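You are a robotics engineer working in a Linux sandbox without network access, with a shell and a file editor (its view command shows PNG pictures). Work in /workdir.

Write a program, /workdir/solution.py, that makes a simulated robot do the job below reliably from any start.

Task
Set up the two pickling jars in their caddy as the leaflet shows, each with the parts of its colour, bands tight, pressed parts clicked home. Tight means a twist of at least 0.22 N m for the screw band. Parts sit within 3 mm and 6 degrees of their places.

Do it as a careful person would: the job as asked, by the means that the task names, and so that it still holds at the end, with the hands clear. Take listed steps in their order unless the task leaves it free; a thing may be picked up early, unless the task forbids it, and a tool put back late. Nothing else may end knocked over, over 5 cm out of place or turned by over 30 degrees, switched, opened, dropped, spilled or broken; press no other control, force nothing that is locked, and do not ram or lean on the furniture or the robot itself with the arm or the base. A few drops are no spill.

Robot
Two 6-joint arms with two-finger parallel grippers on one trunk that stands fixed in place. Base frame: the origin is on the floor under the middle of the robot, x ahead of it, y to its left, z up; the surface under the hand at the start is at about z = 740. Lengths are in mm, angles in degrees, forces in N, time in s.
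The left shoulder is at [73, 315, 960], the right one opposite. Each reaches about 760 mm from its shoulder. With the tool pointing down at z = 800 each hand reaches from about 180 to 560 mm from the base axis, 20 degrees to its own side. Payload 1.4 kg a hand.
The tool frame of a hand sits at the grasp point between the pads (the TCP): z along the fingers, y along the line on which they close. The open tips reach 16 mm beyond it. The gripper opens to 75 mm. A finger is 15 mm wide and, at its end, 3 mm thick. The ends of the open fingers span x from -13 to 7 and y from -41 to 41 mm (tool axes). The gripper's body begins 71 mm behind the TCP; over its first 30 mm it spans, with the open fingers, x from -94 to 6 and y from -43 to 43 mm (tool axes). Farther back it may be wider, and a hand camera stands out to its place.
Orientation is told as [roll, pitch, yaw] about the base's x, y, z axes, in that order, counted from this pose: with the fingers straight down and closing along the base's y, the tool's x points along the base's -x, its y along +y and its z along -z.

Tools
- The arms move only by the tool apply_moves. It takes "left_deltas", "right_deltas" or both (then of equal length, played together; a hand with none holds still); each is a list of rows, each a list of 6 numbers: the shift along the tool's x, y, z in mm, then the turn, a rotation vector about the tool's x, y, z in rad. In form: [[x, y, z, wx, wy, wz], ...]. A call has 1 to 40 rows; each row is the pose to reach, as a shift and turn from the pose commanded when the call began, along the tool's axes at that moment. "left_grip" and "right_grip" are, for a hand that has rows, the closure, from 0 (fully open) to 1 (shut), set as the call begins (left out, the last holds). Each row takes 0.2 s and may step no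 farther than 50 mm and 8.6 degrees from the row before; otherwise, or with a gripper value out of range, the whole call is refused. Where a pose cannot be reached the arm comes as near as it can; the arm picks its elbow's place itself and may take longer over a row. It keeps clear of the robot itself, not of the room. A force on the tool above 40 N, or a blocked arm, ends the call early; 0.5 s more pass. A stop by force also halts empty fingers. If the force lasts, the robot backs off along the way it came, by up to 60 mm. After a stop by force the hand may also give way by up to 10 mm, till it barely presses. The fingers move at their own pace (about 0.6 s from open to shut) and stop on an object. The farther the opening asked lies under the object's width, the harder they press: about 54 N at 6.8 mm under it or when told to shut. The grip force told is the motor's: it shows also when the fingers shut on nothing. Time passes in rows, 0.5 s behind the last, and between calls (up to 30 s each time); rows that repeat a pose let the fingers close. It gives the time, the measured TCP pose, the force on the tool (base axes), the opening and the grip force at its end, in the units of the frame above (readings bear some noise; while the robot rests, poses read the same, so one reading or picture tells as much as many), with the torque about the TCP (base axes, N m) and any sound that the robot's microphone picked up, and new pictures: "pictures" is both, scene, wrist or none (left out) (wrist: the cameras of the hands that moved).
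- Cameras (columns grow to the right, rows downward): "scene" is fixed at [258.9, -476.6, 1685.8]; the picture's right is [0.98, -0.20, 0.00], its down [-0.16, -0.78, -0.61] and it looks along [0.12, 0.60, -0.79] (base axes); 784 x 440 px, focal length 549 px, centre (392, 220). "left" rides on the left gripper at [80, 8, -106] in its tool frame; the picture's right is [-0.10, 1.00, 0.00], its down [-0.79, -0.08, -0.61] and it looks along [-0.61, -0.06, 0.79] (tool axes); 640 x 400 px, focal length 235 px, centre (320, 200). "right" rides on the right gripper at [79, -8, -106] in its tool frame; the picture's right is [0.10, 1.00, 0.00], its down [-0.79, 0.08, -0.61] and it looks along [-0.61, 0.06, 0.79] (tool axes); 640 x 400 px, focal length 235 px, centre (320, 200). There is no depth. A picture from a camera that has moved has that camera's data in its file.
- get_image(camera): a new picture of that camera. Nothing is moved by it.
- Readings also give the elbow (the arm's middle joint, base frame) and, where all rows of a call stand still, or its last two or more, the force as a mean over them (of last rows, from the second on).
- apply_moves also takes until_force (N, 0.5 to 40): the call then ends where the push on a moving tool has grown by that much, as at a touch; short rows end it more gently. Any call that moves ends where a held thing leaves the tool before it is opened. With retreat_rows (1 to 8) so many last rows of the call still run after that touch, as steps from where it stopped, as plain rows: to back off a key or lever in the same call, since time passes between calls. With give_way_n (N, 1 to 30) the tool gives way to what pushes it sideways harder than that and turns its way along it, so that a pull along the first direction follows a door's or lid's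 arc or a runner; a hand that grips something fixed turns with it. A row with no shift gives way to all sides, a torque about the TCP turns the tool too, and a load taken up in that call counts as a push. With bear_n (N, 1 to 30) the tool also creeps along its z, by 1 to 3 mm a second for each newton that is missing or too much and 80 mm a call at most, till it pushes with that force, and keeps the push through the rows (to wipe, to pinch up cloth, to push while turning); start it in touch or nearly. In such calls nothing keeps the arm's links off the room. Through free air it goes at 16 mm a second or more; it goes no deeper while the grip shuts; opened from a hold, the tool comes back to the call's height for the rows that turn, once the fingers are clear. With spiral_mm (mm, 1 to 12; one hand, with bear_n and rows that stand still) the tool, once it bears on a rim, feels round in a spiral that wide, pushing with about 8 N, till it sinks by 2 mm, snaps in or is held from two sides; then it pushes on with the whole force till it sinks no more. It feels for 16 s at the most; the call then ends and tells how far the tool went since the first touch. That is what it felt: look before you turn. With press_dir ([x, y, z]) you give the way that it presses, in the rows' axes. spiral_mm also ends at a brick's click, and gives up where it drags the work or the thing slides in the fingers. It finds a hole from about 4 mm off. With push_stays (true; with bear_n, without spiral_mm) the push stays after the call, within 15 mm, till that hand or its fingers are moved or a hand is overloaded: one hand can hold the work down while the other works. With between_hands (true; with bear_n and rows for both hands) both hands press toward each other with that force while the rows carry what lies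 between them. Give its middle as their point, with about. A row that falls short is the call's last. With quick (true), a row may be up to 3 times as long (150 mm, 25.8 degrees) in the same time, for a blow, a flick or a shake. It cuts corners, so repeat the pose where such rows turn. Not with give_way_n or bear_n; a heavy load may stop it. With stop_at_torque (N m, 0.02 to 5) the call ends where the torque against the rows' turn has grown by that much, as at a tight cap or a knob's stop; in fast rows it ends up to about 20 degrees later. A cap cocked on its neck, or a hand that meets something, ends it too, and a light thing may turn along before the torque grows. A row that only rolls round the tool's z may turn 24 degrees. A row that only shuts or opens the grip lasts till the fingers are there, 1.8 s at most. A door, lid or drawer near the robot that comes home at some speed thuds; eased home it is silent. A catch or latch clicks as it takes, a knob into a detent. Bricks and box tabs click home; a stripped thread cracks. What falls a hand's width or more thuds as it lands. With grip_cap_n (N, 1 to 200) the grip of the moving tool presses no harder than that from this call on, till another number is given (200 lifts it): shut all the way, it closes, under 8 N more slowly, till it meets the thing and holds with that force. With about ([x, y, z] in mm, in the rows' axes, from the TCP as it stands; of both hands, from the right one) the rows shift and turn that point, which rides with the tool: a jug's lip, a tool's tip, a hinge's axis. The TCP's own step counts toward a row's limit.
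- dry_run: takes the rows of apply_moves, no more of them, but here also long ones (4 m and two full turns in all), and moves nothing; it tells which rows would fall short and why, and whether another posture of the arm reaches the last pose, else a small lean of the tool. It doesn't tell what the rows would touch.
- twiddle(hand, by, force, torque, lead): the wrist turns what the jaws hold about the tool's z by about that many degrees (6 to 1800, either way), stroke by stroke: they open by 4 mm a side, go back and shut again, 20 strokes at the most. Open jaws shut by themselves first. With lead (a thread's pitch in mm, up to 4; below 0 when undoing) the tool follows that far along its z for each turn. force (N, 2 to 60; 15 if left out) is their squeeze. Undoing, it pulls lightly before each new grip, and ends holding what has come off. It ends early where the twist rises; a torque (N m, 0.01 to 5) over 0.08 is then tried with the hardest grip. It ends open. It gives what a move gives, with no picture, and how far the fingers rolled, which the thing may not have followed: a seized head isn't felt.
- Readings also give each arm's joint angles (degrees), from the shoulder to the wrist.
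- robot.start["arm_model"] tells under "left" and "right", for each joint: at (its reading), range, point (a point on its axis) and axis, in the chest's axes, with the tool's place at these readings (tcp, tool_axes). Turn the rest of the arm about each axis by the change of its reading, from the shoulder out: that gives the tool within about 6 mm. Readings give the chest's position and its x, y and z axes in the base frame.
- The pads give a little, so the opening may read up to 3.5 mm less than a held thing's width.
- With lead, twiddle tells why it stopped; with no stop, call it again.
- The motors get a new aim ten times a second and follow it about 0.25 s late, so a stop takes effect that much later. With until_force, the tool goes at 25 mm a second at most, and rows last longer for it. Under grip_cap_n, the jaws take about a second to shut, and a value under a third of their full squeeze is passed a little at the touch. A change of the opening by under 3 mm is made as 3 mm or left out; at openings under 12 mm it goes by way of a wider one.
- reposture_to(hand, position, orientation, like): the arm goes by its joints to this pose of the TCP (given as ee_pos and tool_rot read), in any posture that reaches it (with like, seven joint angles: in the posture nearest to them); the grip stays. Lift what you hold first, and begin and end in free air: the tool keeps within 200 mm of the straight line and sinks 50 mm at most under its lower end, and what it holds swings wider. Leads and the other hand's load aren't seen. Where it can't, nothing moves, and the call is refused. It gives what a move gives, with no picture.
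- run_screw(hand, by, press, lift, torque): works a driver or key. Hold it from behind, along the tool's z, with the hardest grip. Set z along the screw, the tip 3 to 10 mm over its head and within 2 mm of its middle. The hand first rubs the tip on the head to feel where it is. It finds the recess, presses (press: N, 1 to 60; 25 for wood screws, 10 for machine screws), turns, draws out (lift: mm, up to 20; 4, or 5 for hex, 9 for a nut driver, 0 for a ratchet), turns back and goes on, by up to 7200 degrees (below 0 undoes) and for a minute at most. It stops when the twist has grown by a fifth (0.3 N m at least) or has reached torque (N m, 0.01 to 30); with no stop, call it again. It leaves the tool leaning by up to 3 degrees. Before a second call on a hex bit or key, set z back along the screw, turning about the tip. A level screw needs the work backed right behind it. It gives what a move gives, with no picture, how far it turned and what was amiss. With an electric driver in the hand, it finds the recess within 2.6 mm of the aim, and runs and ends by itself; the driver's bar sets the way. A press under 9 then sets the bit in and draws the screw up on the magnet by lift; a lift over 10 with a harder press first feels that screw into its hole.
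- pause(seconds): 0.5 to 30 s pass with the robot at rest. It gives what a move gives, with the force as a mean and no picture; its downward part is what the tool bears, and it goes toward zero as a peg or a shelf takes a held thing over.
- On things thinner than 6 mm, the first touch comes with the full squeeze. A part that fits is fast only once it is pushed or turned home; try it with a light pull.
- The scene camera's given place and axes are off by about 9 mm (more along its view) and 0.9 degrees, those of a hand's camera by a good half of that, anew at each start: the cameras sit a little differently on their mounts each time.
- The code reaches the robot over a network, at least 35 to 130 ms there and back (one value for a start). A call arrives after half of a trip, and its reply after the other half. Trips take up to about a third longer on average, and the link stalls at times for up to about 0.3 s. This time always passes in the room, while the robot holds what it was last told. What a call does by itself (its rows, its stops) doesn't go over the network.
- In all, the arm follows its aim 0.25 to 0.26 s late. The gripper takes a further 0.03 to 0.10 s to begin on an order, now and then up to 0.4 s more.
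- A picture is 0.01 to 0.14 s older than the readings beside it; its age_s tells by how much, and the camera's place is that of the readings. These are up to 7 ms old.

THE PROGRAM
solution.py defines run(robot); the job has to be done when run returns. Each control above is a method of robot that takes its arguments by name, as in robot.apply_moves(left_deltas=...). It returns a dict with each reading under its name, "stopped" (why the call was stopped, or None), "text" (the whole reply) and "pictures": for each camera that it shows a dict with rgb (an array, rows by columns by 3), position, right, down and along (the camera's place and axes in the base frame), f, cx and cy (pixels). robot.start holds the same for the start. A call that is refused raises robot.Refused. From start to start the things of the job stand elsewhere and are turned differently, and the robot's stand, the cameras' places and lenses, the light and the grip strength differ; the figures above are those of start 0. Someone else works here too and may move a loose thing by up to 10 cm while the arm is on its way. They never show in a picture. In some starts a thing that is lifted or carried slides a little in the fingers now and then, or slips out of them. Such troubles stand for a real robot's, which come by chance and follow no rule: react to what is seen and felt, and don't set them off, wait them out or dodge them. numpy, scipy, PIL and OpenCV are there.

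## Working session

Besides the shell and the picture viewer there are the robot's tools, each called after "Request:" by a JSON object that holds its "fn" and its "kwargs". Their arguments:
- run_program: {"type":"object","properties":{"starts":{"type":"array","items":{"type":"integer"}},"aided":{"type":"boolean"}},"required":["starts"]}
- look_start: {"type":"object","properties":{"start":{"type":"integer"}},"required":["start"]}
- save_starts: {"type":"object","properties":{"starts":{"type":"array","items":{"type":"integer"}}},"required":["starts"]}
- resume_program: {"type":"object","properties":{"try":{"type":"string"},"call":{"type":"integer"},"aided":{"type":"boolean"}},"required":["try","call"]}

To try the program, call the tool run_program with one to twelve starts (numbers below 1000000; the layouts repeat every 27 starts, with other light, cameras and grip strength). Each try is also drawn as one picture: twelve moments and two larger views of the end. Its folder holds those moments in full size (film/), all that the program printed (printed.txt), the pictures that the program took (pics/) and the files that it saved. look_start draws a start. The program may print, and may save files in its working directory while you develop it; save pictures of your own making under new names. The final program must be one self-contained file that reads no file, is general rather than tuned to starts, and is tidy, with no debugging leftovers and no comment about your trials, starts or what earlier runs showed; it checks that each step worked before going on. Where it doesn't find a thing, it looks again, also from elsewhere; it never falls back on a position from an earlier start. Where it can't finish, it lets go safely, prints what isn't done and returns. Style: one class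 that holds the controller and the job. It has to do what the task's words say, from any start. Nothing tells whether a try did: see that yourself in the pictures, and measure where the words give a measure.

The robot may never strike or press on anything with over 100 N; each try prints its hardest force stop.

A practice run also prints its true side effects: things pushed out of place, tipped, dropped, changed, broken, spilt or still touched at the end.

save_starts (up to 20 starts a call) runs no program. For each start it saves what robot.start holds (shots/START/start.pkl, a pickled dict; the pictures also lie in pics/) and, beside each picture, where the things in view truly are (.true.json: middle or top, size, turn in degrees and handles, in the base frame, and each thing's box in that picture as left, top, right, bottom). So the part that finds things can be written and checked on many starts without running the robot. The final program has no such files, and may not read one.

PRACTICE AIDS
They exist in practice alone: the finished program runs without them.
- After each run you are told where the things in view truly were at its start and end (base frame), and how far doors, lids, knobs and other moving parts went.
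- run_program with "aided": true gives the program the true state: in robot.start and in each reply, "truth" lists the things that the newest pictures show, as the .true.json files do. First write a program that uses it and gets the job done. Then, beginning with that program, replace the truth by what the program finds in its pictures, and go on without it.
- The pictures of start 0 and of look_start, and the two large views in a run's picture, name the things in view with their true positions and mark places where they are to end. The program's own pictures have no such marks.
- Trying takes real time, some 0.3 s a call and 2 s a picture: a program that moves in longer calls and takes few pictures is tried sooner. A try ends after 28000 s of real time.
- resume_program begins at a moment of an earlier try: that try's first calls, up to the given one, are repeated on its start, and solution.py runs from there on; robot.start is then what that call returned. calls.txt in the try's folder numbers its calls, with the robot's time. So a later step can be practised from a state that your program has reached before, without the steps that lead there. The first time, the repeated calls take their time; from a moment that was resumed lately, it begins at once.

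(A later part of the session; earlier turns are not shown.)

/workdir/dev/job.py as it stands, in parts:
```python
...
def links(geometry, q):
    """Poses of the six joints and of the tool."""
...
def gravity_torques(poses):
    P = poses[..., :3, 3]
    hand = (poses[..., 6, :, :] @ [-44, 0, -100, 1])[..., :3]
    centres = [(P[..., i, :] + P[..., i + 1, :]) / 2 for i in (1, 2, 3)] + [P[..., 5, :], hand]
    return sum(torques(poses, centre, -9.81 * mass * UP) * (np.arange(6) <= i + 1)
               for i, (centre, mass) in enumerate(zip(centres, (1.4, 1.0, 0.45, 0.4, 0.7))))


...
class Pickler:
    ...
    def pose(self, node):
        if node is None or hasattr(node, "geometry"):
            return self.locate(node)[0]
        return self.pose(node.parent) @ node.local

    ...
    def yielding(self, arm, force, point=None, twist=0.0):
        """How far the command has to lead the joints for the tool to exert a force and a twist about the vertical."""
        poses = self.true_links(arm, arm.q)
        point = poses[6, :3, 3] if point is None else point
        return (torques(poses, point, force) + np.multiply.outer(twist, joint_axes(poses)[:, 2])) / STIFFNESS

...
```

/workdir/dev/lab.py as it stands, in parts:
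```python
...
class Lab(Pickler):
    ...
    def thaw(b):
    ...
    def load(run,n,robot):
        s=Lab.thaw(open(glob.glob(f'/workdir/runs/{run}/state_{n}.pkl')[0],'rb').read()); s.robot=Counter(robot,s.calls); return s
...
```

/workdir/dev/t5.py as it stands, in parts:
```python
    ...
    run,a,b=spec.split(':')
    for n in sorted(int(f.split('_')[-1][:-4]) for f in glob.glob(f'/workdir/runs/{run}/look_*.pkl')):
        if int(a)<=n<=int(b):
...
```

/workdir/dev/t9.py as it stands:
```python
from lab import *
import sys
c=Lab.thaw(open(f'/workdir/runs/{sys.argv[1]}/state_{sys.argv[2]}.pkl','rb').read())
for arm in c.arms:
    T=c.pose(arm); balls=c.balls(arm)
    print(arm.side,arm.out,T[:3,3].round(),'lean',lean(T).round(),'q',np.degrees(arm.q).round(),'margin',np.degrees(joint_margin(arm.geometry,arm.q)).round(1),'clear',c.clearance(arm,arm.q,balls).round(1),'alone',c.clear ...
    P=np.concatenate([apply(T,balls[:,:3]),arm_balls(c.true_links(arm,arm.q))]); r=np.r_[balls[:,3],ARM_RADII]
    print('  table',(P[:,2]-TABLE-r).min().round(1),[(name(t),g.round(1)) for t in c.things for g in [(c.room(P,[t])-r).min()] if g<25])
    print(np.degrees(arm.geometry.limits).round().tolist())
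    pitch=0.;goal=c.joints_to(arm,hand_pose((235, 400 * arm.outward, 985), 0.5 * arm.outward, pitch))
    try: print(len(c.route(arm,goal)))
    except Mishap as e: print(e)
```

```bash
cd /workdir; sed -n '/== o.grommet at call/,$p' runs/031_start52/log.txt | cut -c1-200 | head -150
```

```text
== o.grommet at call 644 t 1098.4 real 6566
 plan o.grommet right cost 3.6 [ 561. -401.  766.] yaw -15 lean -30 -> seat [ 600. -125.  885.] yaw 25 lean -31 (0.0s)
   look 648: o.grommet(76,0.99,0.89) o.airlock(219,0.72,0.75)
   look 651: o.grommet(83,0.95,0.81) o.airlock(235,0.68,0.77) .block(73,0.85,0.97)
  close_on [651-654]  F [-0.5 -0.6  1.9] Mz 0.01 w 15.8
   look 656: o.grommet(61,0.41,0.46) o.airlock(211,0.72,0.72)
 plan o.grommet right cost 2.9 held -> seat [ 601. -125.  884.] yaw 25 lean -32 (0.0s)
   look 658: o.lid(82,0.93,0.75) o.band(194,0.84,0.73) o.grommet(62,0.34,0.44) off [ 0.9  0.6 23.3] tilt 0.6
   look 664: o.lid(69,0.85,0.67) o.band(191,0.84,0.81) o.grommet(83,0.90,0.72) off [ 0.   0.5 11.1] tilt 0.2
  bear [665-667] 6 off [-0.4 -0.5 -0.5] tilt 0.1 F [1.2 1.6 1.8] Mz 0.02 w 20.2
  insert [656-667] off [-0.4 -0.5 -0.5] tilt 0.1 F [1.2 1.6 1.8] Mz 0.02 w 20.2
   [674] stopped in row 8 (right hand): the arm was blocked (hand on something outside); the commanded pose is now the measured one
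MISHAP [674] o.grommet: stopped in row 8 (right hand): the arm was blocked (hand on something outside); the commanded pose is now the measured one ['g', 'press', 'send']
   look 681: o.lid(40,1.00,0.77) o.band(179,0.86,0.78) o.grommet(61,1.00,0.77)
  leave [677-681]  F [-1.9 -0.5 -0.9] Mz 0.02 w 32.1
  recover [674-681]  F [-1.9 -0.5 -0.9] Mz 0.02 w 32.1
== o.grommet at call 681 t 1159.9 real 6667
 plan o.grommet right cost 6.4 [ 600. -122.  885.] yaw -5 lean -31 -> seat [ 599. -123.  885.] yaw -5 lean -31 (0.0s)
   look 684: o.lid(40,1.00,0.63) o.band(178,0.88,0.77) o.grommet(64,0.99,0.80)
   look 690: o.jar(150,0.93,0.56) o.lid(40,1.00,0.68) o.band(178,0.86,0.83) o.grommet(68,0.88,0.85)
  close_on [690-696] off [ 0.3  0.  -0.4] tilt 1.1 F [-0.2 -0.3  1. ] Mz 0.05 w 21.6
   [700] heard: snap
  press [696-701] off [ 0.3 -0.1 -1.9] tilt 0.7 F [-1.5 -0.5  0.7] Mz 0.01 w 20.9
   look 706: o.lid(40,1.00,0.56) o.band(185,0.86,0.77) o.grommet(57,1.00,0.71)
  leave [701-706]  F [-2.4 -1.7  0.2] Mz 0.02 w 31.9
== o.grommet at call 706 t 1190.5 real 6711
 DONE o.grommet [-0.4 -0.3 -1.1] tilt 0.6 
== p.airlock at call 706 t 1190.5 real 6711
 plan p.airlock left cost 3.3 [454. 229. 765.] yaw 78 lean 20 -> seat [608.  16. 901.] yaw -21 lean -70 (0.0s)
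   look 710: p.airlock(197,0.87,0.62)
MISHAP [710] p.airlock: things stand otherwise than planned ['pick']
  recover [710-711]  F [2.1 0.  0.3] Mz 0.03 w 48.6
== p.airlock at call 711 t 1208.6 real 6718
 plan p.airlock left cost 4.6 [446. 230. 765.] yaw -262 lean 30 -> seat [608.  16. 903.] yaw -21 lean -60 (0.0s)
   look 714: p.airlock(229,0.81,0.71)
   look 716: p.airlock(262,0.78,0.65)
  close_on [716-719]  F [ 0.2 -0.1  0.1] Mz 0.0 w 31.0
   look 721: p.airlock(280,0.73,0.58)
 plan p.airlock left cost 1.2 held -> seat [609.  16. 904.] yaw -21 lean -60 (0.0s)
   look 723: p.lid(45,1.00,0.51) p.band(183,0.91,0.86) p.grommet(76,1.00,0.61) p.airlock(279,0.66,0.58) off [ 0.5  3.  29.3] tilt 0.3
   look 730: p.lid(51,1.00,0.50) p.band(203,0.91,0.83) p.grommet(72,0.99,0.75) p.airlock(280,0.65,0.58) off [ 0.1  0.5 16.4] tilt 0.2
  bear [731-733] 3 off [-0.4  1.3  5.5] tilt 0.7 F [-0.4  1.  -0.4] Mz -0.02 w 31.0
  insert [721-733] off [-0.4  1.3  5.5] tilt 0.7 F [-0.4  1.  -0.4] Mz -0.02 w 31.0
   [737] heard: snap
  press [733-738] off [ 1.  -0.2  1.4] tilt 0.4 F [-0.6  0.5 -0.4] Mz 0.02 w 30.8
   look 742: p.lid(44,1.00,0.53) p.grommet(39,1.00,0.72) p.airlock(227,0.91,0.77)
  leave [738-742]  F [-0.6  0.4 -1.6] Mz -0.02 w 42.9
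== p.airlock at call 742 t 1250.7 real 6771
 DONE p.airlock [ 0.9 -0.7  0.4] tilt 0.8 
== o.airlock at call 742 t 1250.7 real 6771
 plan o.airlock right cost 7.1 [ 525. -327.  763.] yaw -15 lean -35 -> seat [ 600. -118.  906.] yaw -229 lean 56 (5.5s)
   look 747: o.airlock(175,0.39,0.71)
   look 752: o.airlock(193,0.16,0.71) o.bell(70,0.89,0.66) o.cap(151,0.88,0.66)
  close_on [752-758]  F [-0.4  0.2  0.3] Mz 0.0 w 31.2
   look 760: o.airlock(193,0.21,0.63) o.bell(63,1.00,0.57) o.cap(102,0.98,0.62)
 plan o.airlock right cost 8.3 held -> seat [ 606. -116.  907.] yaw -230 lean 55 (3.8s)
   look 763: o.band(85,0.52,0.69) o.airlock(205,0.41,0.74) off [ 5.7  6.1 18.7] tilt 2.0
   look 772: o.band(79,0.87,0.79) o.airlock(201,0.23,0.70) off [-0.3  0.5 16. ] tilt 0.7
  insert [760-773] off [-0.   0.8  9.1] tilt 0.5 F [-1.1 -1.9  1.2] Mz -0.02 w 31.0
   [777] heard: snap
  press [773-778] off [-0.8  2.4  1.4] tilt 1.1 F [-0.2 -2.2  0.8] Mz 0.05 w 31.0
   look 783: o.airlock(160,0.32,0.52)
  leave [778-783]  F [-0.3 -0.8 -0.1] Mz 0.0 w 42.9
== o.airlock at call 783 t 1325.5 real 6846
 DONE o.airlock [ 0.5 -0.1 -0.7] tilt 1.4 
== p.bell at call 783 t 1325.5 real 6846
 plan p.bell left cost 4.0 [487. 120. 780.] yaw -15 lean -45 -> seat [610.  16. 926.] yaw -21 lean -45 (0.1s)
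   look 788: p.bell(87,0.99,0.63)
   look 792: p.bell(89,0.96,0.61)
  close_on [792-795]  F [-0.2  0.5  1.1] Mz 0.02 w 20.7
   look 797: p.bell(87,0.96,0.81)
 plan p.bell left cost 2.2 held -> seat [615.  14. 924.] yaw -21 lean -46 (0.0s)
   look 799: p.bell(86,0.95,0.73) o.bell!(20,0.94,0.23) off [ 3.6 -1.9 57.1] tilt 0.7
   look 805: p.lid!(40,1.00,0.22) p.grommet!(20,1.00,0.08) p.airlock(194,0.80,0.51) p.bell(86,0.62,0.74) off [ 1.1 -0.1 36.2] tilt 0.2
   look 807: p.lid!(40,1.00,0.15) p.band!(125,0.74,0.32) p.grommet!(20,1.00,0.14) p.airlock(190,0.86,0.41) p.bell(86,0.98,0.71) off [ 0.1 -0.2 35.9] tilt 0.1
  bear [808-810] 3 off [ 3.7  0.1 35.1] tilt 1.2 F [-0.6  1.1  0.3] Mz 0.01 w 20.7
  bear [810-812] 6 off [ 4.2 -0.1 34.4] tilt 1.5 F [-3.   0.9  0.9] Mz -0.02 w 20.7
   look 819: p.lid!(40,1.00,0.17) p.grommet!(20,1.00,0.06) p.airlock(188,0.87,0.45) p.bell(86,0.94,0.75) off [ 0.3  0.4 35. ] tilt 0.3
  bear [820-822] 3 off [ 3.1  0.9 34.2] tilt 1.6 F [-0.7  0.6  2.4] Mz -0.02 w 20.7
  bear [822-824] 6 off [-8.   2.4 28.5] tilt 0.9 F [ 1.2 -0.7  1. ] Mz 0.02 w 20.7
  bear [825-827] 3 off [-0.6  3.3 28.8] tilt 0.8 F [-4.1  2.1  0.3] Mz -0.02 w 20.7
  bear [827-829] 6 off [-5.7  3.7 28.7] tilt 1.0 F [-4.   0.8 -0.2] Mz 0.05 w 20.7
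   look 836: p.airlock(190,0.95,0.64) p.bell(86,0.89,0.33) off [ 3.4 -0.3 33.1] tilt 0.4
   look 841: p.airlock(192,0.94,0.67) p.bell(86,0.87,0.36) off [ 0.2  0.6 37.4] tilt 0.1
  bear [842-844] 3 off [ 1.6  2.4 28.8] tilt 0.9 F [-1.1  0.3  0.7] Mz 0.01 w 20.7
  bear [845-847] 3 off [ 0.9  3.8 24.2] tilt 1.0 F [-1.6  1.5  1. ] Mz 0.03 w 20.7
  bear [847-849] 6 off [-7.3  4.6 16.1] tilt 1.6 F [ 1.2 -1.   1.1] Mz -0.01 w 20.7
  bear [850-852] 3 off [-0.8  4.6 17.3] tilt 0.9 F [ 1.5 -1.3  2. ] Mz -0.01 w 20.7
  bear [852-854] 6 off [-1.7  4.7 16.8] tilt 0.9 F [0.7 0.4 0.5] Mz -0.02 w 20.7
   look 861: p.airlock(188,0.95,0.72) p.bell(86,0.86,0.38) off [-0.3  0.9 33.2] tilt 0.5
   look 866: p.airlock(192,0.93,0.69) p.bell(86,0.87,0.34) off [-0.5 -0.2 36.9] tilt 0.2
  bear [869-871] 3 off [ 0.4 -0.1 12.6] tilt 0.5 F [-1.7 -0.1  0.3] Mz 0.01 w 20.7
   look 872: p.lid(40,1.00,0.51) p.band(204,0.90,0.75) p.grommet(27,1.00,0.62) p.airlock(164,0.92,0.78) p.bell(86,0.76,0.38) off [-2.  -1.3 12.4] tilt 0.0
   look 875: p.lid(40,1.00,0.46) p.band(195,0.89,0.79) p.grommet(27,1.00,0.71) p.airlock(167,0.93,0.75) p.bell(87,0.74,0.34) off [-0.7 -1.  12.4] tilt 0.4
   look 880: p.lid(44,1.00,0.55) p.band(190,0.91,0.78) p.grommet(27,1.00,0.70) p.airlock(165,0.91,0.79) p.bell(86,0.71,0.28) off [ 1.9 -0.7 12.1] tilt 0.2
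   look 885: p.lid(44,1.00,0.50) p.band(190,0.91,0.81) p.grommet(27,1.00,0.67) p.airlock(162,0.86,0.77) p.bell(85,0.63,0.40) off [4.6 0.4 9.2] tilt 1.1
  insert [797-885] off [4.6 0.4 9.2] tilt 1.1 F [ 0.7 -1.1  1.3] Mz -0.01 w 20.7
   look 889: p.jar!(24,0.15,0.49) p.grommet(26,1.00,0.75) p.airlock(150,0.92,0.73) p.bell!(95,0.61,0.22)
  leave [885-889]  F [-1.2  1.1 -0.3] Mz 0.02 w 31.7
== p.bell at call 889 t 1450.7 real 7020
 plan p.bell right cost 5.2 [609.   8. 944.] yaw 24 lean -50 -> seat [610.   8. 925.] yaw 39 lean -50 (0.0s)
   look 894: p.airlock(151,0.87,0.68) p.bell!(84,0.91,0.34)
MISHAP [894] p.bell: things stand otherwise than planned ['pick']
  recover [894-896]  F [-2.3 -0.1 -1.1] Mz -0.01 w 31.9
== p.bell at call 896 t 1472.4 real 7030
 plan p.bell left cost inf [614.  15. 970.] yaw -5 lean -42 -> seat [608.  16. 923.] yaw -21 lean -61 (0.0s)
MISHAP [896] p.bell: there is no way to take it there []
== o.bell at call 896 t 1472.4 real 7030
 plan o.bell right cost 2.1 [ 565. -272.  781.] yaw -0 lean -35 -> seat [ 600. -126.  927.] yaw 26 lean -36 (0.0s)
   look 899: o.bell(72,1.00,0.77)
   look 904: o.bell(81,1.00,0.48)
  close_on [904-910]  F [-0.2  0.1  0.5] Mz -0.01 w 20.9
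   look 912: o.lid!(13,0.73,0.32) o.bell(79,0.67,0.57)
 plan o.bell right cost 1.0 held -> seat [ 594. -128.  921.] yaw 26 lean -35 (0.0s)
   look 914: o.airlock(168,0.73,0.61) p.bell!(49,0.96,0.12) o.bell(79,0.65,0.61) off [ 0.5  4.6 46.5] tilt 0.5
   look 923: o.grommet(14,1.00,0.43) o.airlock(156,0.69,0.75) p.bell!(47,0.88,0.13) o.bell(78,0.64,0.60) off [-1.4  0.  30.6] tilt 0.9
   look 928: o.grommet(14,1.00,0.61) o.airlock(154,0.65,0.71) p.bell!(47,0.89,0.12) o.bell(78,0.66,0.65) off [ 0.4 -1.8 30.9] tilt 0.9
   look 933: o.grommet(14,1.00,0.46) o.airlock(158,0.67,0.73) p.bell!(47,0.88,0.16) o.bell(78,0.62,0.64) off [ 0.  -0.7 31.8] tilt 0.6
  bear [936-938] 3 off [ 0.7 -0.4 18.4] tilt 0.6 F [-3.4 -0.3  2.9] Mz -0.03 w 20.9
  bear [938-940] 6 off [ 1.2 -0.5 18.5] tilt 1.0 F [-0.8  1.   2.2] Mz -0.01 w 20.9
   look 947: o.grommet(13,1.00,0.72) o.airlock(161,0.70,0.69) p.bell!(49,0.92,0.35) o.bell(78,0.63,0.61) off [-0.3  1.  34.1] tilt 0.3
   look 952: o.grommet(13,1.00,0.49) o.airlock(161,0.70,0.67) o.bell(78,0.62,0.60) off [-0.2  1.2 34.1] tilt 0.4
   look 957: o.grommet(16,1.00,0.40) o.airlock(161,0.66,0.70) o.bell(78,0.62,0.64) off [ 0.2 -0.  32.1] tilt 0.5
  bear [960-962] 3 off [ 1.5  2.1 18.3] tilt 1.1 F [-1.4 -0.4  2.5] Mz 0.0 w 20.9
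  bear [962-964] 6 off [ 2.4  4.  18.7] tilt 1.6 F [-1.9 -1.6  3.1] Mz 0.0 w 20.9
   look 971: o.airlock(165,0.72,0.67) p.bell!(48,0.86,0.30) o.bell(78,0.62,0.58) off [ 0.2  0.8 36.7] tilt 0.2
  bear [974-976] 3 off [ 1.3  3.7 18.4] tilt 1.2 F [-3.1 -1.2  0.6] Mz 0.02 w 20.9
  bear [976-978] 6 off [ 1.6  4.4 18.5] tilt 1.6 F [-2.2 -1.7  3. ] Mz 0.01 w 20.9
   look 984: o.airlock(161,0.71,0.67) p.bell!(48,0.90,0.33) o.bell(78,0.63,0.60) off [ 0.2 -0.1 36. ] tilt 0.6
  bear [987-989] 3 off [ 2.7  4.2 18.6] tilt 1.6 F [0.5 0.1 2.6] Mz 0.01 w 20.9
  bear [989-991] 6 off [ 2.9  4.8 18.9] tilt 2.1 F [-0.4  0.1  2.8] Mz 0.0 w 20.9
MISHAP [991] o.bell: it doesn't go in ['g', 'insert']
  recover [991-995] off [ 3.   3.9 49.4] tilt 1.3 F [-3.7 -1.  -1.5] Mz -0.02 w 20.9
== o.bell at call 995 t 1580.8 real 7169
 plan o.bell right cost 1.6 held -> seat [ 590. -122.  920.] yaw -4 lean -36 (0.0s)
   look 997: o.airlock(166,0.69,0.63) p.bell!(56,0.84,0.19) o.bell(78,0.66,0.60) off [ 1.4 -1.  42.5] tilt 1.1
   look 1002: o.grommet(14,1.00,0.58) o.airlock(162,0.72,0.72) p.bell!(57,0.95,0.13) o.bell(78,0.65,0.64) off [ 0.6 -0.2 33. ] tilt 0.5
  bear [1005-1007] 3 off [ 1.3  1.5 18.4] tilt 1.2 F [-3.5 -0.3  0.9] Mz 0.01 w 20.9
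  bear [1007-1009] 6 off [ 1.6  1.6 18.7] tilt 1.3 F [0.7 0.5 3.4] Mz 0.02 w 20.9
   look 1015: o.grommet(13,1.00,0.75) o.airlock(162,0.70,0.73) p.bell!(57,0.98,0.29) o.bell(78,0.64,0.57) off [-0.8  0.9 33.8] tilt 0.3
   look 1018: o.airlock(165,0.68,0.74) p.bell!(55,0.85,0.29) o.bell(78,0.64,0.58) off [-0.7  0.2 37.3] tilt 0.2
  bear [1021-1023] 3 off [ 0.2  0.5 18.6] tilt 0.8 F [1.  0.6 3.6] Mz 0.01 w 20.9
  bear [1023-1025] 6 off [-0.1  0.4 17.8] tilt 0.8 F [-2.8 -1.2 -0.4] Mz -0.01 w 20.9
   look 1030: o.airlock(167,0.69,0.69) p.bell!(55,0.84,0.30) o.bell(78,0.65,0.61) off [ 1.7 -0.9 37.7] tilt 0.3
   look 1035: o.grommet(13,1.00,0.71) o.airlock(163,0.70,0.71) p.bell!(58,0.99,0.27) o.bell(78,0.60,0.58) off [ 0.2  1.4 34.9] tilt 0.1
   look 1038: o.airlock(162,0.69,0.70) p.bell!(55,0.87,0.24) o.bell(78,0.64,0.64) off [-0.6 -0.3 35.9] tilt 0.3
  bear [1041-1043] 3 off [ 0.3 -0.2 18.1] tilt 0.8 F [-2.  -0.3  1.7] Mz -0.03 w 20.9
  bear [1043-1045] 6 off [-0.1  0.1 18.4] tilt 1.1 F [-1.3 -0.1  3. ] Mz 0.0 w 20.9
   look 1051: o.airlock(162,0.70,0.74) p.bell!(57,0.84,0.20) o.bell(78,0.63,0.59) off [-0.1  0.3 35.7] tilt 0.2
  bear [1054-1056] 3 off [ 0.7 -0.1 18. ] tilt 0.8 F [-3.7 -1.2  0.2] Mz 0.01 w 20.9
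```

```bash
cd /workdir/dev; W=320 python zoom.py p.airlock 65 031_start52:799 805 819 836 872 889 && cp ../v/a.png ../v/b.png && W=320 python zoom.py o.airlock 65 031_start52:772 783 914 923 947 1030 && python - <<'E'
import cv2,numpy as np
cv2.imwrite('/workdir/v/a.png',np.vstack([cv2.imread('/workdir/v/b.png'),cv2.imread('/workdir/v/a.png')]))
print('ok')
E
sed -n '/look 1051/,$p' ../runs/031_start52/log.txt | cut -c1-180 | grep -v "bear\|inspect" | head -40
```

```text
ok
   look 1051: o.airlock(162,0.70,0.74) p.bell!(57,0.84,0.20) o.bell(78,0.63,0.59) off [-0.1  0.3 35.7] tilt 0.2
MISHAP [1058] o.bell: it doesn't go in ['g', 'insert']
  recover [1058-1062] off [ 1.2  3.2 51.1] tilt 1.6 F [-3.3 -1.1 -1.7] Mz 0.03 w 20.9
== o.bell at call 1062 t 1653.3 real 7288
 plan o.bell right cost 9.8 held -> RELAY [ 388. -532.  774.] yaw -34 lean -35 (2.0s)
   look 1064: o.bell(78,0.76,0.52)
   look 1076: o.bell(74,1.00,0.61)
  set_down [1062-1076]  F [ 0.4 -0.9  0.3] Mz 0.01 w 37.8
== o.bell at call 1076 t 1677.0 real 7308
 plan o.bell right cost 3.8 [ 386. -538.  781.] yaw -34 lean -35 -> seat [ 600. -128.  927.] yaw 42 lean -36 (0.0s)
   look 1079: o.bell(73,1.00,0.71)
   look 1081: o.bell(81,1.00,0.44)
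  close_on [1081-1087]  F [-0.4  0.7  0.4] Mz 0.01 w 20.9
   look 1089: o.bell(86,0.79,0.72)
 plan o.bell right cost 3.0 held -> seat [ 599. -130.  925.] yaw 42 lean -37 (0.0s)
   look 1091: o.airlock(174,0.64,0.66) p.bell!(51,0.97,0.28) o.bell(85,0.93,0.61) off [-10.    8.1  33.3] tilt 2.5
   look 1100: o.airlock(172,0.62,0.67) p.bell!(52,1.00,0.32) o.bell(85,0.92,0.63) off [-6.1  4.  33.4] tilt 1.1
   look 1105: o.airlock(161,0.59,0.71) o.bell(84,0.92,0.59) off [-4.   0.7 33.3] tilt 0.8
   look 1110: o.airlock(161,0.60,0.71) o.bell(85,0.92,0.59) off [-3.8  0.5 33.4] tilt 0.8
   look 1115: o.airlock(161,0.59,0.73) p.bell!(50,1.00,0.32) o.bell(85,0.91,0.63) off [-2.9 -0.3 33.7] tilt 0.6
   look 1123: o.lid(32,1.00,0.57) o.band(171,0.81,0.80) o.grommet(20,1.00,0.61) o.airlock(137,0.59,0.63) p.bell!(49,1.00,0.31) o.bell(83,0.91,0.58) off [-0.1 -0.7 13.2] tilt 0.2
  insert [1089-1123] off [-0.1 -0.7 13.2] tilt 0.2 F [-3.5 -0.5  4.1] Mz 0.01 w 20.9
   look 1130: o.lid(33,1.00,0.51) o.grommet(15,1.00,0.52) o.airlock(116,0.45,0.72) p.bell!(48,0.99,0.27) o.bell(72,0.99,0.60)
  leave [1123-1130]  F [-2.6  0.   0.5] Mz 0.0 w 31.9
== o.bell at call 1130 t 1731.3 real 7408
 DONE o.bell [-0.3 -0.4  0.1] tilt 0.5 
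== p.bell at call 1130 t 1731.3 real 7408
 plan p.bell right cost 7.0 [613.   9. 953.] yaw 26 lean -52 -> seat [608.   8. 923.] yaw 26 lean -60 (0.0s)
   [1136] heard: pop
   look 1137: p.lid!(19,1.00,0.13) p.band!(56,0.80,0.31) p.grommet!(19,1.00,0.16) p.airlock!(174,0.61,0.20) p.bell!(80,0.66,0.24)
   look 1143: p.lid!(39,1.00,0.20) p.grommet!(24,0.91,0.18) p.airlock!(177,0.60,0.29) p.bell!(80,0.93,0.31) p.cap!(39,0.66,0.27)
   [1144] stopped in row 1 (right hand): the held thing left the tool; the commanded pose is now the measured one
MISHAP [1144] p.bell: stopped in row 1 (right hand): the held thing left the tool; the commanded pose is now the measured one ['pick', 'g', 'close_on', 'g', 'settle', 'glide', 'gli
  recover [1144-1146]  F [-2.2 -0.7 -1.2] Mz 0.04 w 31.9
== p.bell at call 1146 t 1754.3 real 7448
 plan p.bell left cost 5.3 [607.  24. 954.] yaw -0 lean -42 -> seat [608.  14. 925.] yaw -19 lean -50 (0.0s)
   look 1150: o.airlock!(51,0.00,0.06) p.bell!(89,0.97,0.34)
MISHAP [1150] p.bell: it isn't seen where it was ['pick', 'sight']
  recover [1150-1151]  F [-0.9  1.  -0.8] Mz 0.04 w 31.7
== p.bell at call 1151 t 1772.7 real 7461
```

View /workdir/v/a.png

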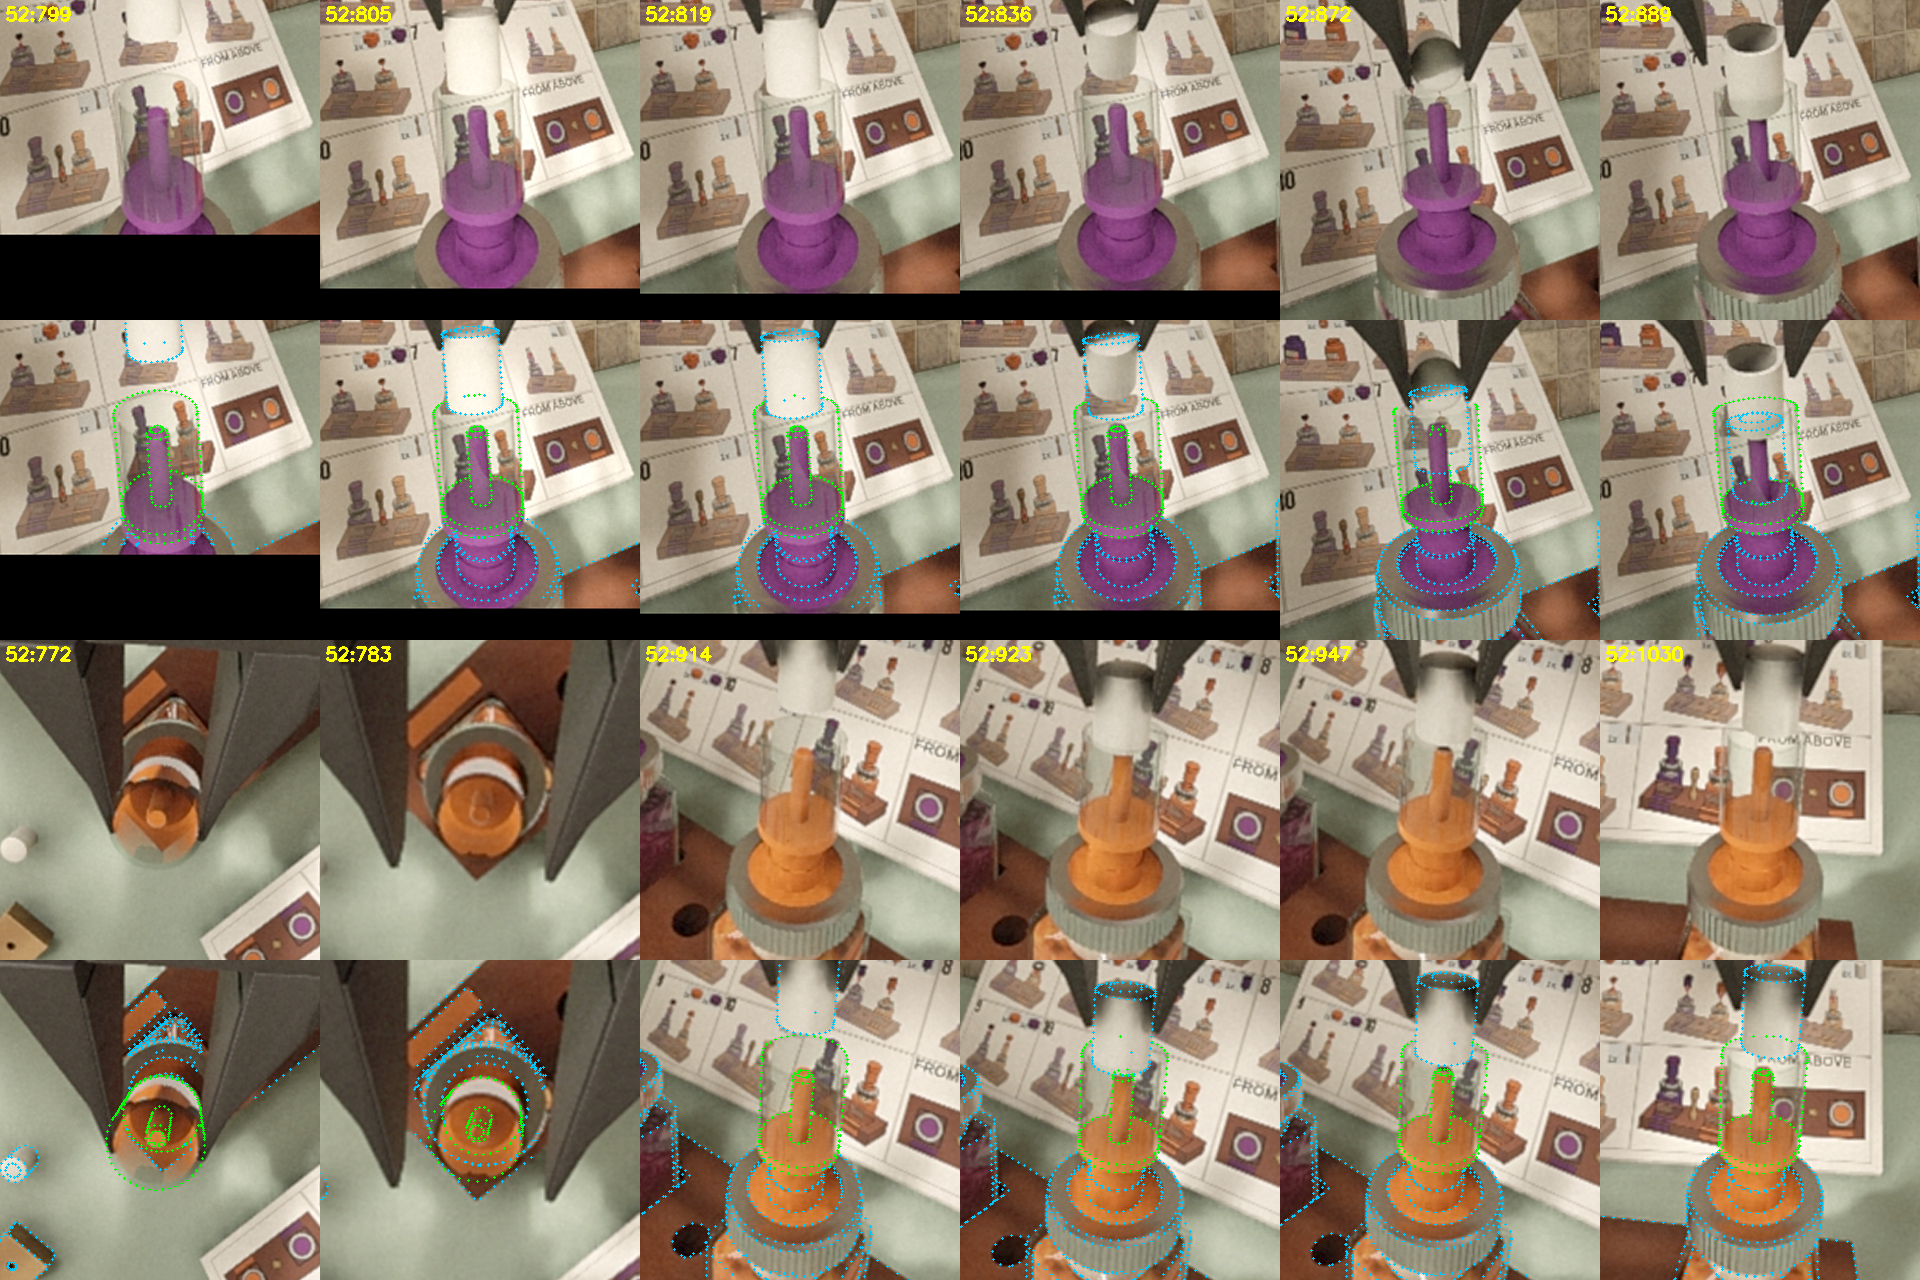

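```bash
cd /workdir/dev; python t9.py 031_start52 1130; sed -n '1128,1146p' ../runs/031_start52/calls.txt | cut -c1-260; W=420 PRE=1 python zoom.py o.airlock 110 031_start52:1123 1130 1137 1143 && echo ok
```

```text
left False [232. 394. 992.] lean 0.0 q [31. -8. 21. -9. -2.  0.] margin 6.7 clear 30.3 alone 30.3 trunk 30.3
  table 235.7 []
[[-173.0, 148.0], [-88.0, 118.0], [-71.0, 85.0], [-165.0, -2.0], [-88.0, 88.0], [-118.0, 118.0]]
3
right True [ 597. -134.  946.] lean -33.0 q [ 15.  49. -45. -32.  14.  18.] margin 26.4 clear 9.8 alone 9.8 trunk 279.2
  table 189.7 [('o.airlock', np.float64(9.8)), ('o.bell', np.float64(15.2))]
[[-148.0, 173.0], [-88.0, 118.0], [-71.0, 85.0], [-165.0, -2.0], [-88.0, 88.0], [-118.0, 118.0]]
3
1128 1730.2 s apply_moves
1129 1731.3 s apply_moves
1130 1731.4 s get_image
1131 1732.6 s apply_moves
1132 1733.6 s apply_moves
1133 1735.0 s apply_moves
1134 1736.6 s apply_moves
1135 1738.4 s apply_moves
1136 1744.0 s apply_moves
1137 1744.1 s get_image
1138 1746.1 s apply_moves
1139 1747.1 s apply_moves
1140 1747.9 s apply_moves
1141 1748.9 s apply_moves
1142 1750.5 s apply_moves
1143 1750.5 s get_image
1144 1751.7 s apply_moves
1145 1752.9 s apply_moves
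1146 1754.3 s apply_moves
ok
```

View /workdir/v/a.png

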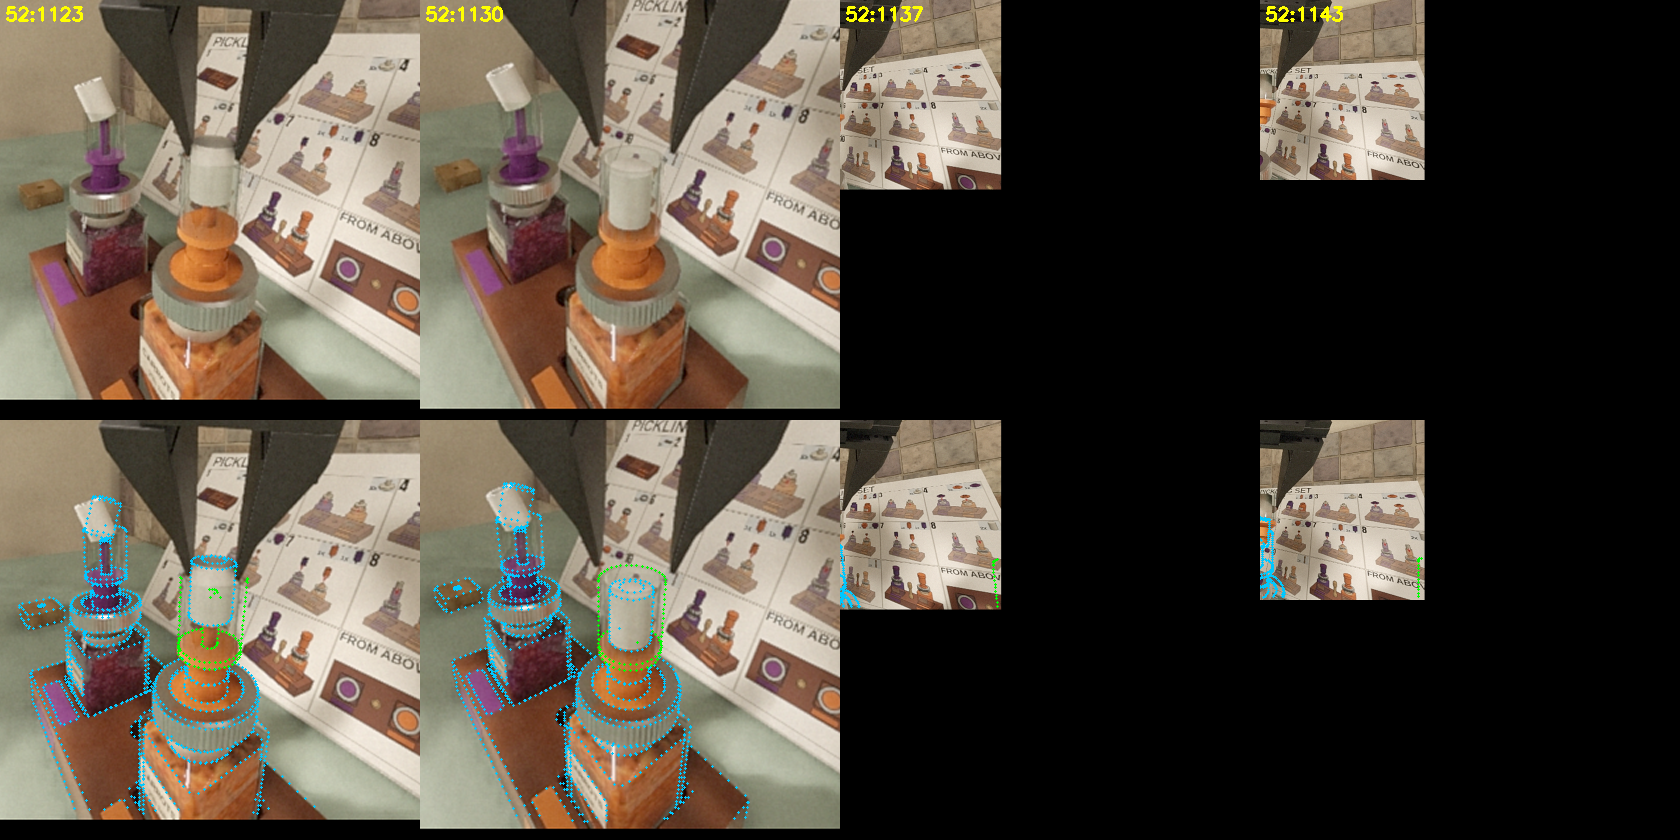

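```bash
cd /workdir/dev; cat > t11.py <<'E'
from lab import *
import sys
D={}
for run in sorted(glob.glob('/workdir/runs/031_start*')):
    rows=[]
    for f in sorted(glob.glob(run+'/look_*.pkl'),key=lambda f:int(f.split('_')[-1][:-4])):
        b,side,pic=pickle.load(open(f,'rb')); c=Lab.thaw(zlib.decompress(b)); a=c.arms[SIDES.index(side)]
        rows.append(dict(n=int(f.split('_')[-1][:-4]),side=side,q=a.q,cmd=a.command,slack=a.slack,bias=a.bias,g=gravity_torques(links(a.geometry,a.q)),y=c.yielding(a,a.load),force=a.force,held=a.held and a.held.kind,tcp=c.pose(a)[:3,3]))
    D[run[-2:]]=rows
pickle.dump(D,open('/workdir/v/leads.pkl','wb'))
for r in D['52']:
    if r['side']=='right' and r['n']>880: print(r['n'],'lead',np.degrees(r['cmd']-r['q']).round(2),'bias',np.degrees(r['bias']).round(2),'slack',r['slack'].round(1))
E
python t11.py
```

```text
894 lead [ 0.22 -1.05  1.13 -3.44  0.13 -0.06] bias [-0.25 -0.86  0.08 -2.77  0.43  0.33] slack [ 1.  1. -1. -1.  1. -1.]
899 lead [ 0.06  0.54 -0.88 -2.26  0.58 -0.58] bias [-0.05 -0.54 -0.11 -2.46  0.43 -0.13] slack [-1. -1.  1. -1. -1.  1.]
904 lead [ 0.5   0.9  -1.4  -1.84  0.88 -1.24] bias [-0.05 -0.21 -0.11 -2.09  0.43 -0.13] slack [ 0.6  1.   1.  -1.   0.5 -1. ]
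912 lead [ 0.39 -1.11 -1.3  -1.64  0.88 -0.8 ] bias [-0.05 -0.33 -0.11 -2.03  0.43 -0.13] slack [ 1.  -1.  -1.   1.   0.6 -1. ]
914 lead [ 0.08 -1.11  0.87 -2.42  0.72  0.22] bias [-0.07 -0.78  0.35 -2.31  0.43 -0.13] slack [ 1.  1. -1.  1.  1.  1.]
923 lead [-0.02 -2.57  1.67 -3.19  0.14 -0.06] bias [-0.07 -0.78  0.81 -2.58  0.43 -0.13] slack [-0.  -1.   1.  -1.  -0.5  0. ]
928 lead [-0.1  -2.61  1.53 -3.17  0.47 -0.09] bias [-0.07 -0.78  0.81 -2.58  0.43 -0.13] slack [-1.  -1.   1.   0.3 -0.   1. ]
933 lead [-0.01 -2.52  1.08 -3.07  0.36 -0.23] bias [-0.07 -0.78  0.81 -2.58  0.43 -0.13] slack [-0.4 -0.9  1.  -1.   0.5 -1. ]
947 lead [ 0.12 -2.14  1.33 -2.93  0.48 -0.35] bias [-0.07 -0.78  0.75 -2.61  0.43 -0.13] slack [ 0.4 -0.3  1.  -1.   0.   0.5]
952 lead [-0.11 -2.6   2.04 -3.39  0.53  0.02] bias [-0.07 -0.78  0.75 -2.61  0.43 -0.13] slack [-1.   0.1  0.3 -0.7  1.   0.5]
957 lead [ 0.07 -2.54  1.36 -2.71 -0.01 -0.08] bias [-0.07 -0.78  0.75 -2.61  0.43 -0.13] slack [-0.7 -0.6  1.  -1.   0.   0.5]
971 lead [-0.01 -2.3   1.39 -2.82  0.03 -0.36] bias [-0.07 -0.78  0.62 -2.31  0.43 -0.13] slack [ 0.5  0.3 -1.   1.  -1.   0.5]
984 lead [ 0.06 -2.64  2.68 -3.99  0.42 -0.15] bias [-0.07 -0.78  1.31 -3.01  0.43 -0.13] slack [-0.2  0.5  1.  -1.   1.   0. ]
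997 lead [ 0.2  -1.49  1.19 -2.52 -0.2  -0.26] bias [-0.04 -1.24  1.29 -2.59  0.32 -0.05] slack [ 1.  1. -1.  1. -1. -1.]
1002 lead [ 0.11 -2.76  0.99 -2.52  0.01  0.17] bias [-0.04 -1.24  1.28 -2.71  0.32 -0.05] slack [ 1. -1.  1. -1. -1.  0.]
1015 lead [ 0.01 -2.82  2.   -2.93 -0.07 -0.04] bias [-0.04 -1.24  1.03 -2.53  0.32 -0.05] slack [ 0.  -0.2  1.  -1.   0.5 -0.5]
1018 lead [-0.1  -2.76  1.26 -2.74 -0.16  0.01] bias [-0.04 -1.24  1.03 -2.53  0.32 -0.05] slack [-0.2  0.1 -1.   1.  -0.  -0.5]
1030 lead [ 0.09 -2.11  1.91 -3.33 -0.01 -0.06] bias [-0.04 -1.24  1.03 -2.64  0.32 -0.05] slack [ 0.2  0.1  1.  -1.  -1.  -0. ]
1035 lead [ 0.24 -2.56  1.28 -2.41  0.14 -0.05] bias [-0.04 -1.24  1.03 -2.64  0.32 -0.05] slack [ 1.  -1.   1.  -1.   0.4  0.5]
1038 lead [ 0.24 -2.77  1.41 -3.02  0.07 -0.03] bias [-0.04 -1.24  1.03 -2.64  0.32 -0.05] slack [ 0.8 -0.6 -0.9  0.7  0.   0. ]
1051 lead [-0.03 -2.72  1.33 -2.68  0.12  0.15] bias [-0.04 -1.24  1.28 -2.84  0.32 -0.05] slack [ 0.1 -1.  -1.   1.  -0.  -0.5]
1064 lead [ 0.69  1.33  0.7  -4.4   1.97 -2.24] bias [ 0.33 -1.24  0.75 -3.04  0.78 -0.51] slack [-1. -1.  1. -1.  1.  1.]
1076 lead [ 1.07  1.02 -0.11 -3.47  1.34 -2.47] bias [ 0.79  1.    0.75 -3.51  0.78 -1.86] slack [-0.5 -1.  -1.   1.  -1.   1. ]
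1079 lead [ 0.7   0.97  0.1  -3.19  2.21 -2.55] bias [ 0.79  1.    0.65 -3.5   1.21 -1.86] slack [-0.9 -1.  -1.   1.   1.  -0.5]
1081 lead [ 0.87  2.43  0.3  -4.07  2.1  -2.63] bias [ 0.79  1.33  0.65 -3.61  1.21 -1.86] slack [-1.  1.  1. -1.  1. -1.]
1089 lead [ 0.95  0.69 -0.14 -2.94  1.67 -2.63] bias [ 0.79  1.31  0.51 -3.44  1.21 -1.86] slack [ 1.  -1.  -1.   1.  -0.1 -1. ]
1091 lead [ 0.16 -0.92  1.04 -2.55  0.31 -0.45] bias [ 0.46  0.85  0.88 -3.2   1.21 -1.86] slack [ 1.  1. -1.  1.  1.  1.]
1100 lead [-0.29 -1.16  1.12 -0.83 -1.19  0.17] bias [ 0.28  0.4   1.77 -2.07 -0.16 -0.6 ] slack [-0.9 -1.   1.   0.2 -1.   1. ]
1105 lead [-0.29 -1.3   2.33 -2.62 -1.17  0.28] bias [ 0.28  0.4   1.77 -2.07 -0.16 -0.6 ] slack [-0.9 -1.   1.  -1.  -1.   1. ]
1110 lead [-0.29 -1.38  2.88 -2.95 -1.22  0.33] bias [ 0.28  0.4   1.77 -2.07 -0.16 -0.6 ] slack [-0.9 -1.   1.  -1.  -1.   1. ]
1115 lead [-0.26 -0.56  1.21 -1.79 -1.02  0.08] bias [ 0.28  0.4   1.77 -2.07 -0.16 -0.6 ] slack [-1.  1. -1.  1. -1.  1.]
1123 lead [ 0.1   1.19  1.03 -1.83 -0.84  0.11] bias [ 0.28  0.4   1.58 -2.08 -0.16 -0.6 ] slack [-0.2  1.  -1.   1.  -0.6 -1. ]
1130 lead [ 0.05 -0.74 -0.07 -1.67  0.38 -0.07] bias [ 0.28  0.4   0.82 -2.14 -0.16 -0.6 ] slack [-0.1  1.  -1.   1.  -1.  -0. ]
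1137 lead [ 0.87 -1.26  1.   -0.63  0.63 -0.61] bias [ 0.44 -0.03  1.26 -2.42  0.3  -0.47] slack [ 1. -1.  1. -1. -1. -1.]
1143 lead [ 1.04  0.34  0.35  1.52  2.03 -0.79] bias [ 0.54 -0.03  0.55 -0.77  0.53 -0.31] slack [ 0.5 -1.   1.  -1.  -1.  -0.5]
1292 lead [ 0.25  0.48 -0.34 -0.16  0.25  0.41] bias [-0.02 -0.01  0.04  0.02 -0.04  0.05] slack [ 1.  1. -1. -1.  1.  1.]
1294 lead [-0.32  1.11 -1.07  0.68  0.63  0.75] bias [-0.06  0.2  -0.24  0.16  0.08  0.19] slack [-1.  1. -1.  1.  1.  1.]
1296 lead [-0.26 -0.61 -0.42  0.21 -0.31 -0.57] bias [-0.07  0.11 -0.15  0.06  0.07  0.02] slack [-1. -1. -1.  1. -1. -1.]
1298 lead [-0.25 -0.    1.04 -0.52  0.44  0.14] bias [-0.06  0.11  0.16 -0.05  0.07  0.02] slack [-1.  1.  1. -1.  1.  1.]
```

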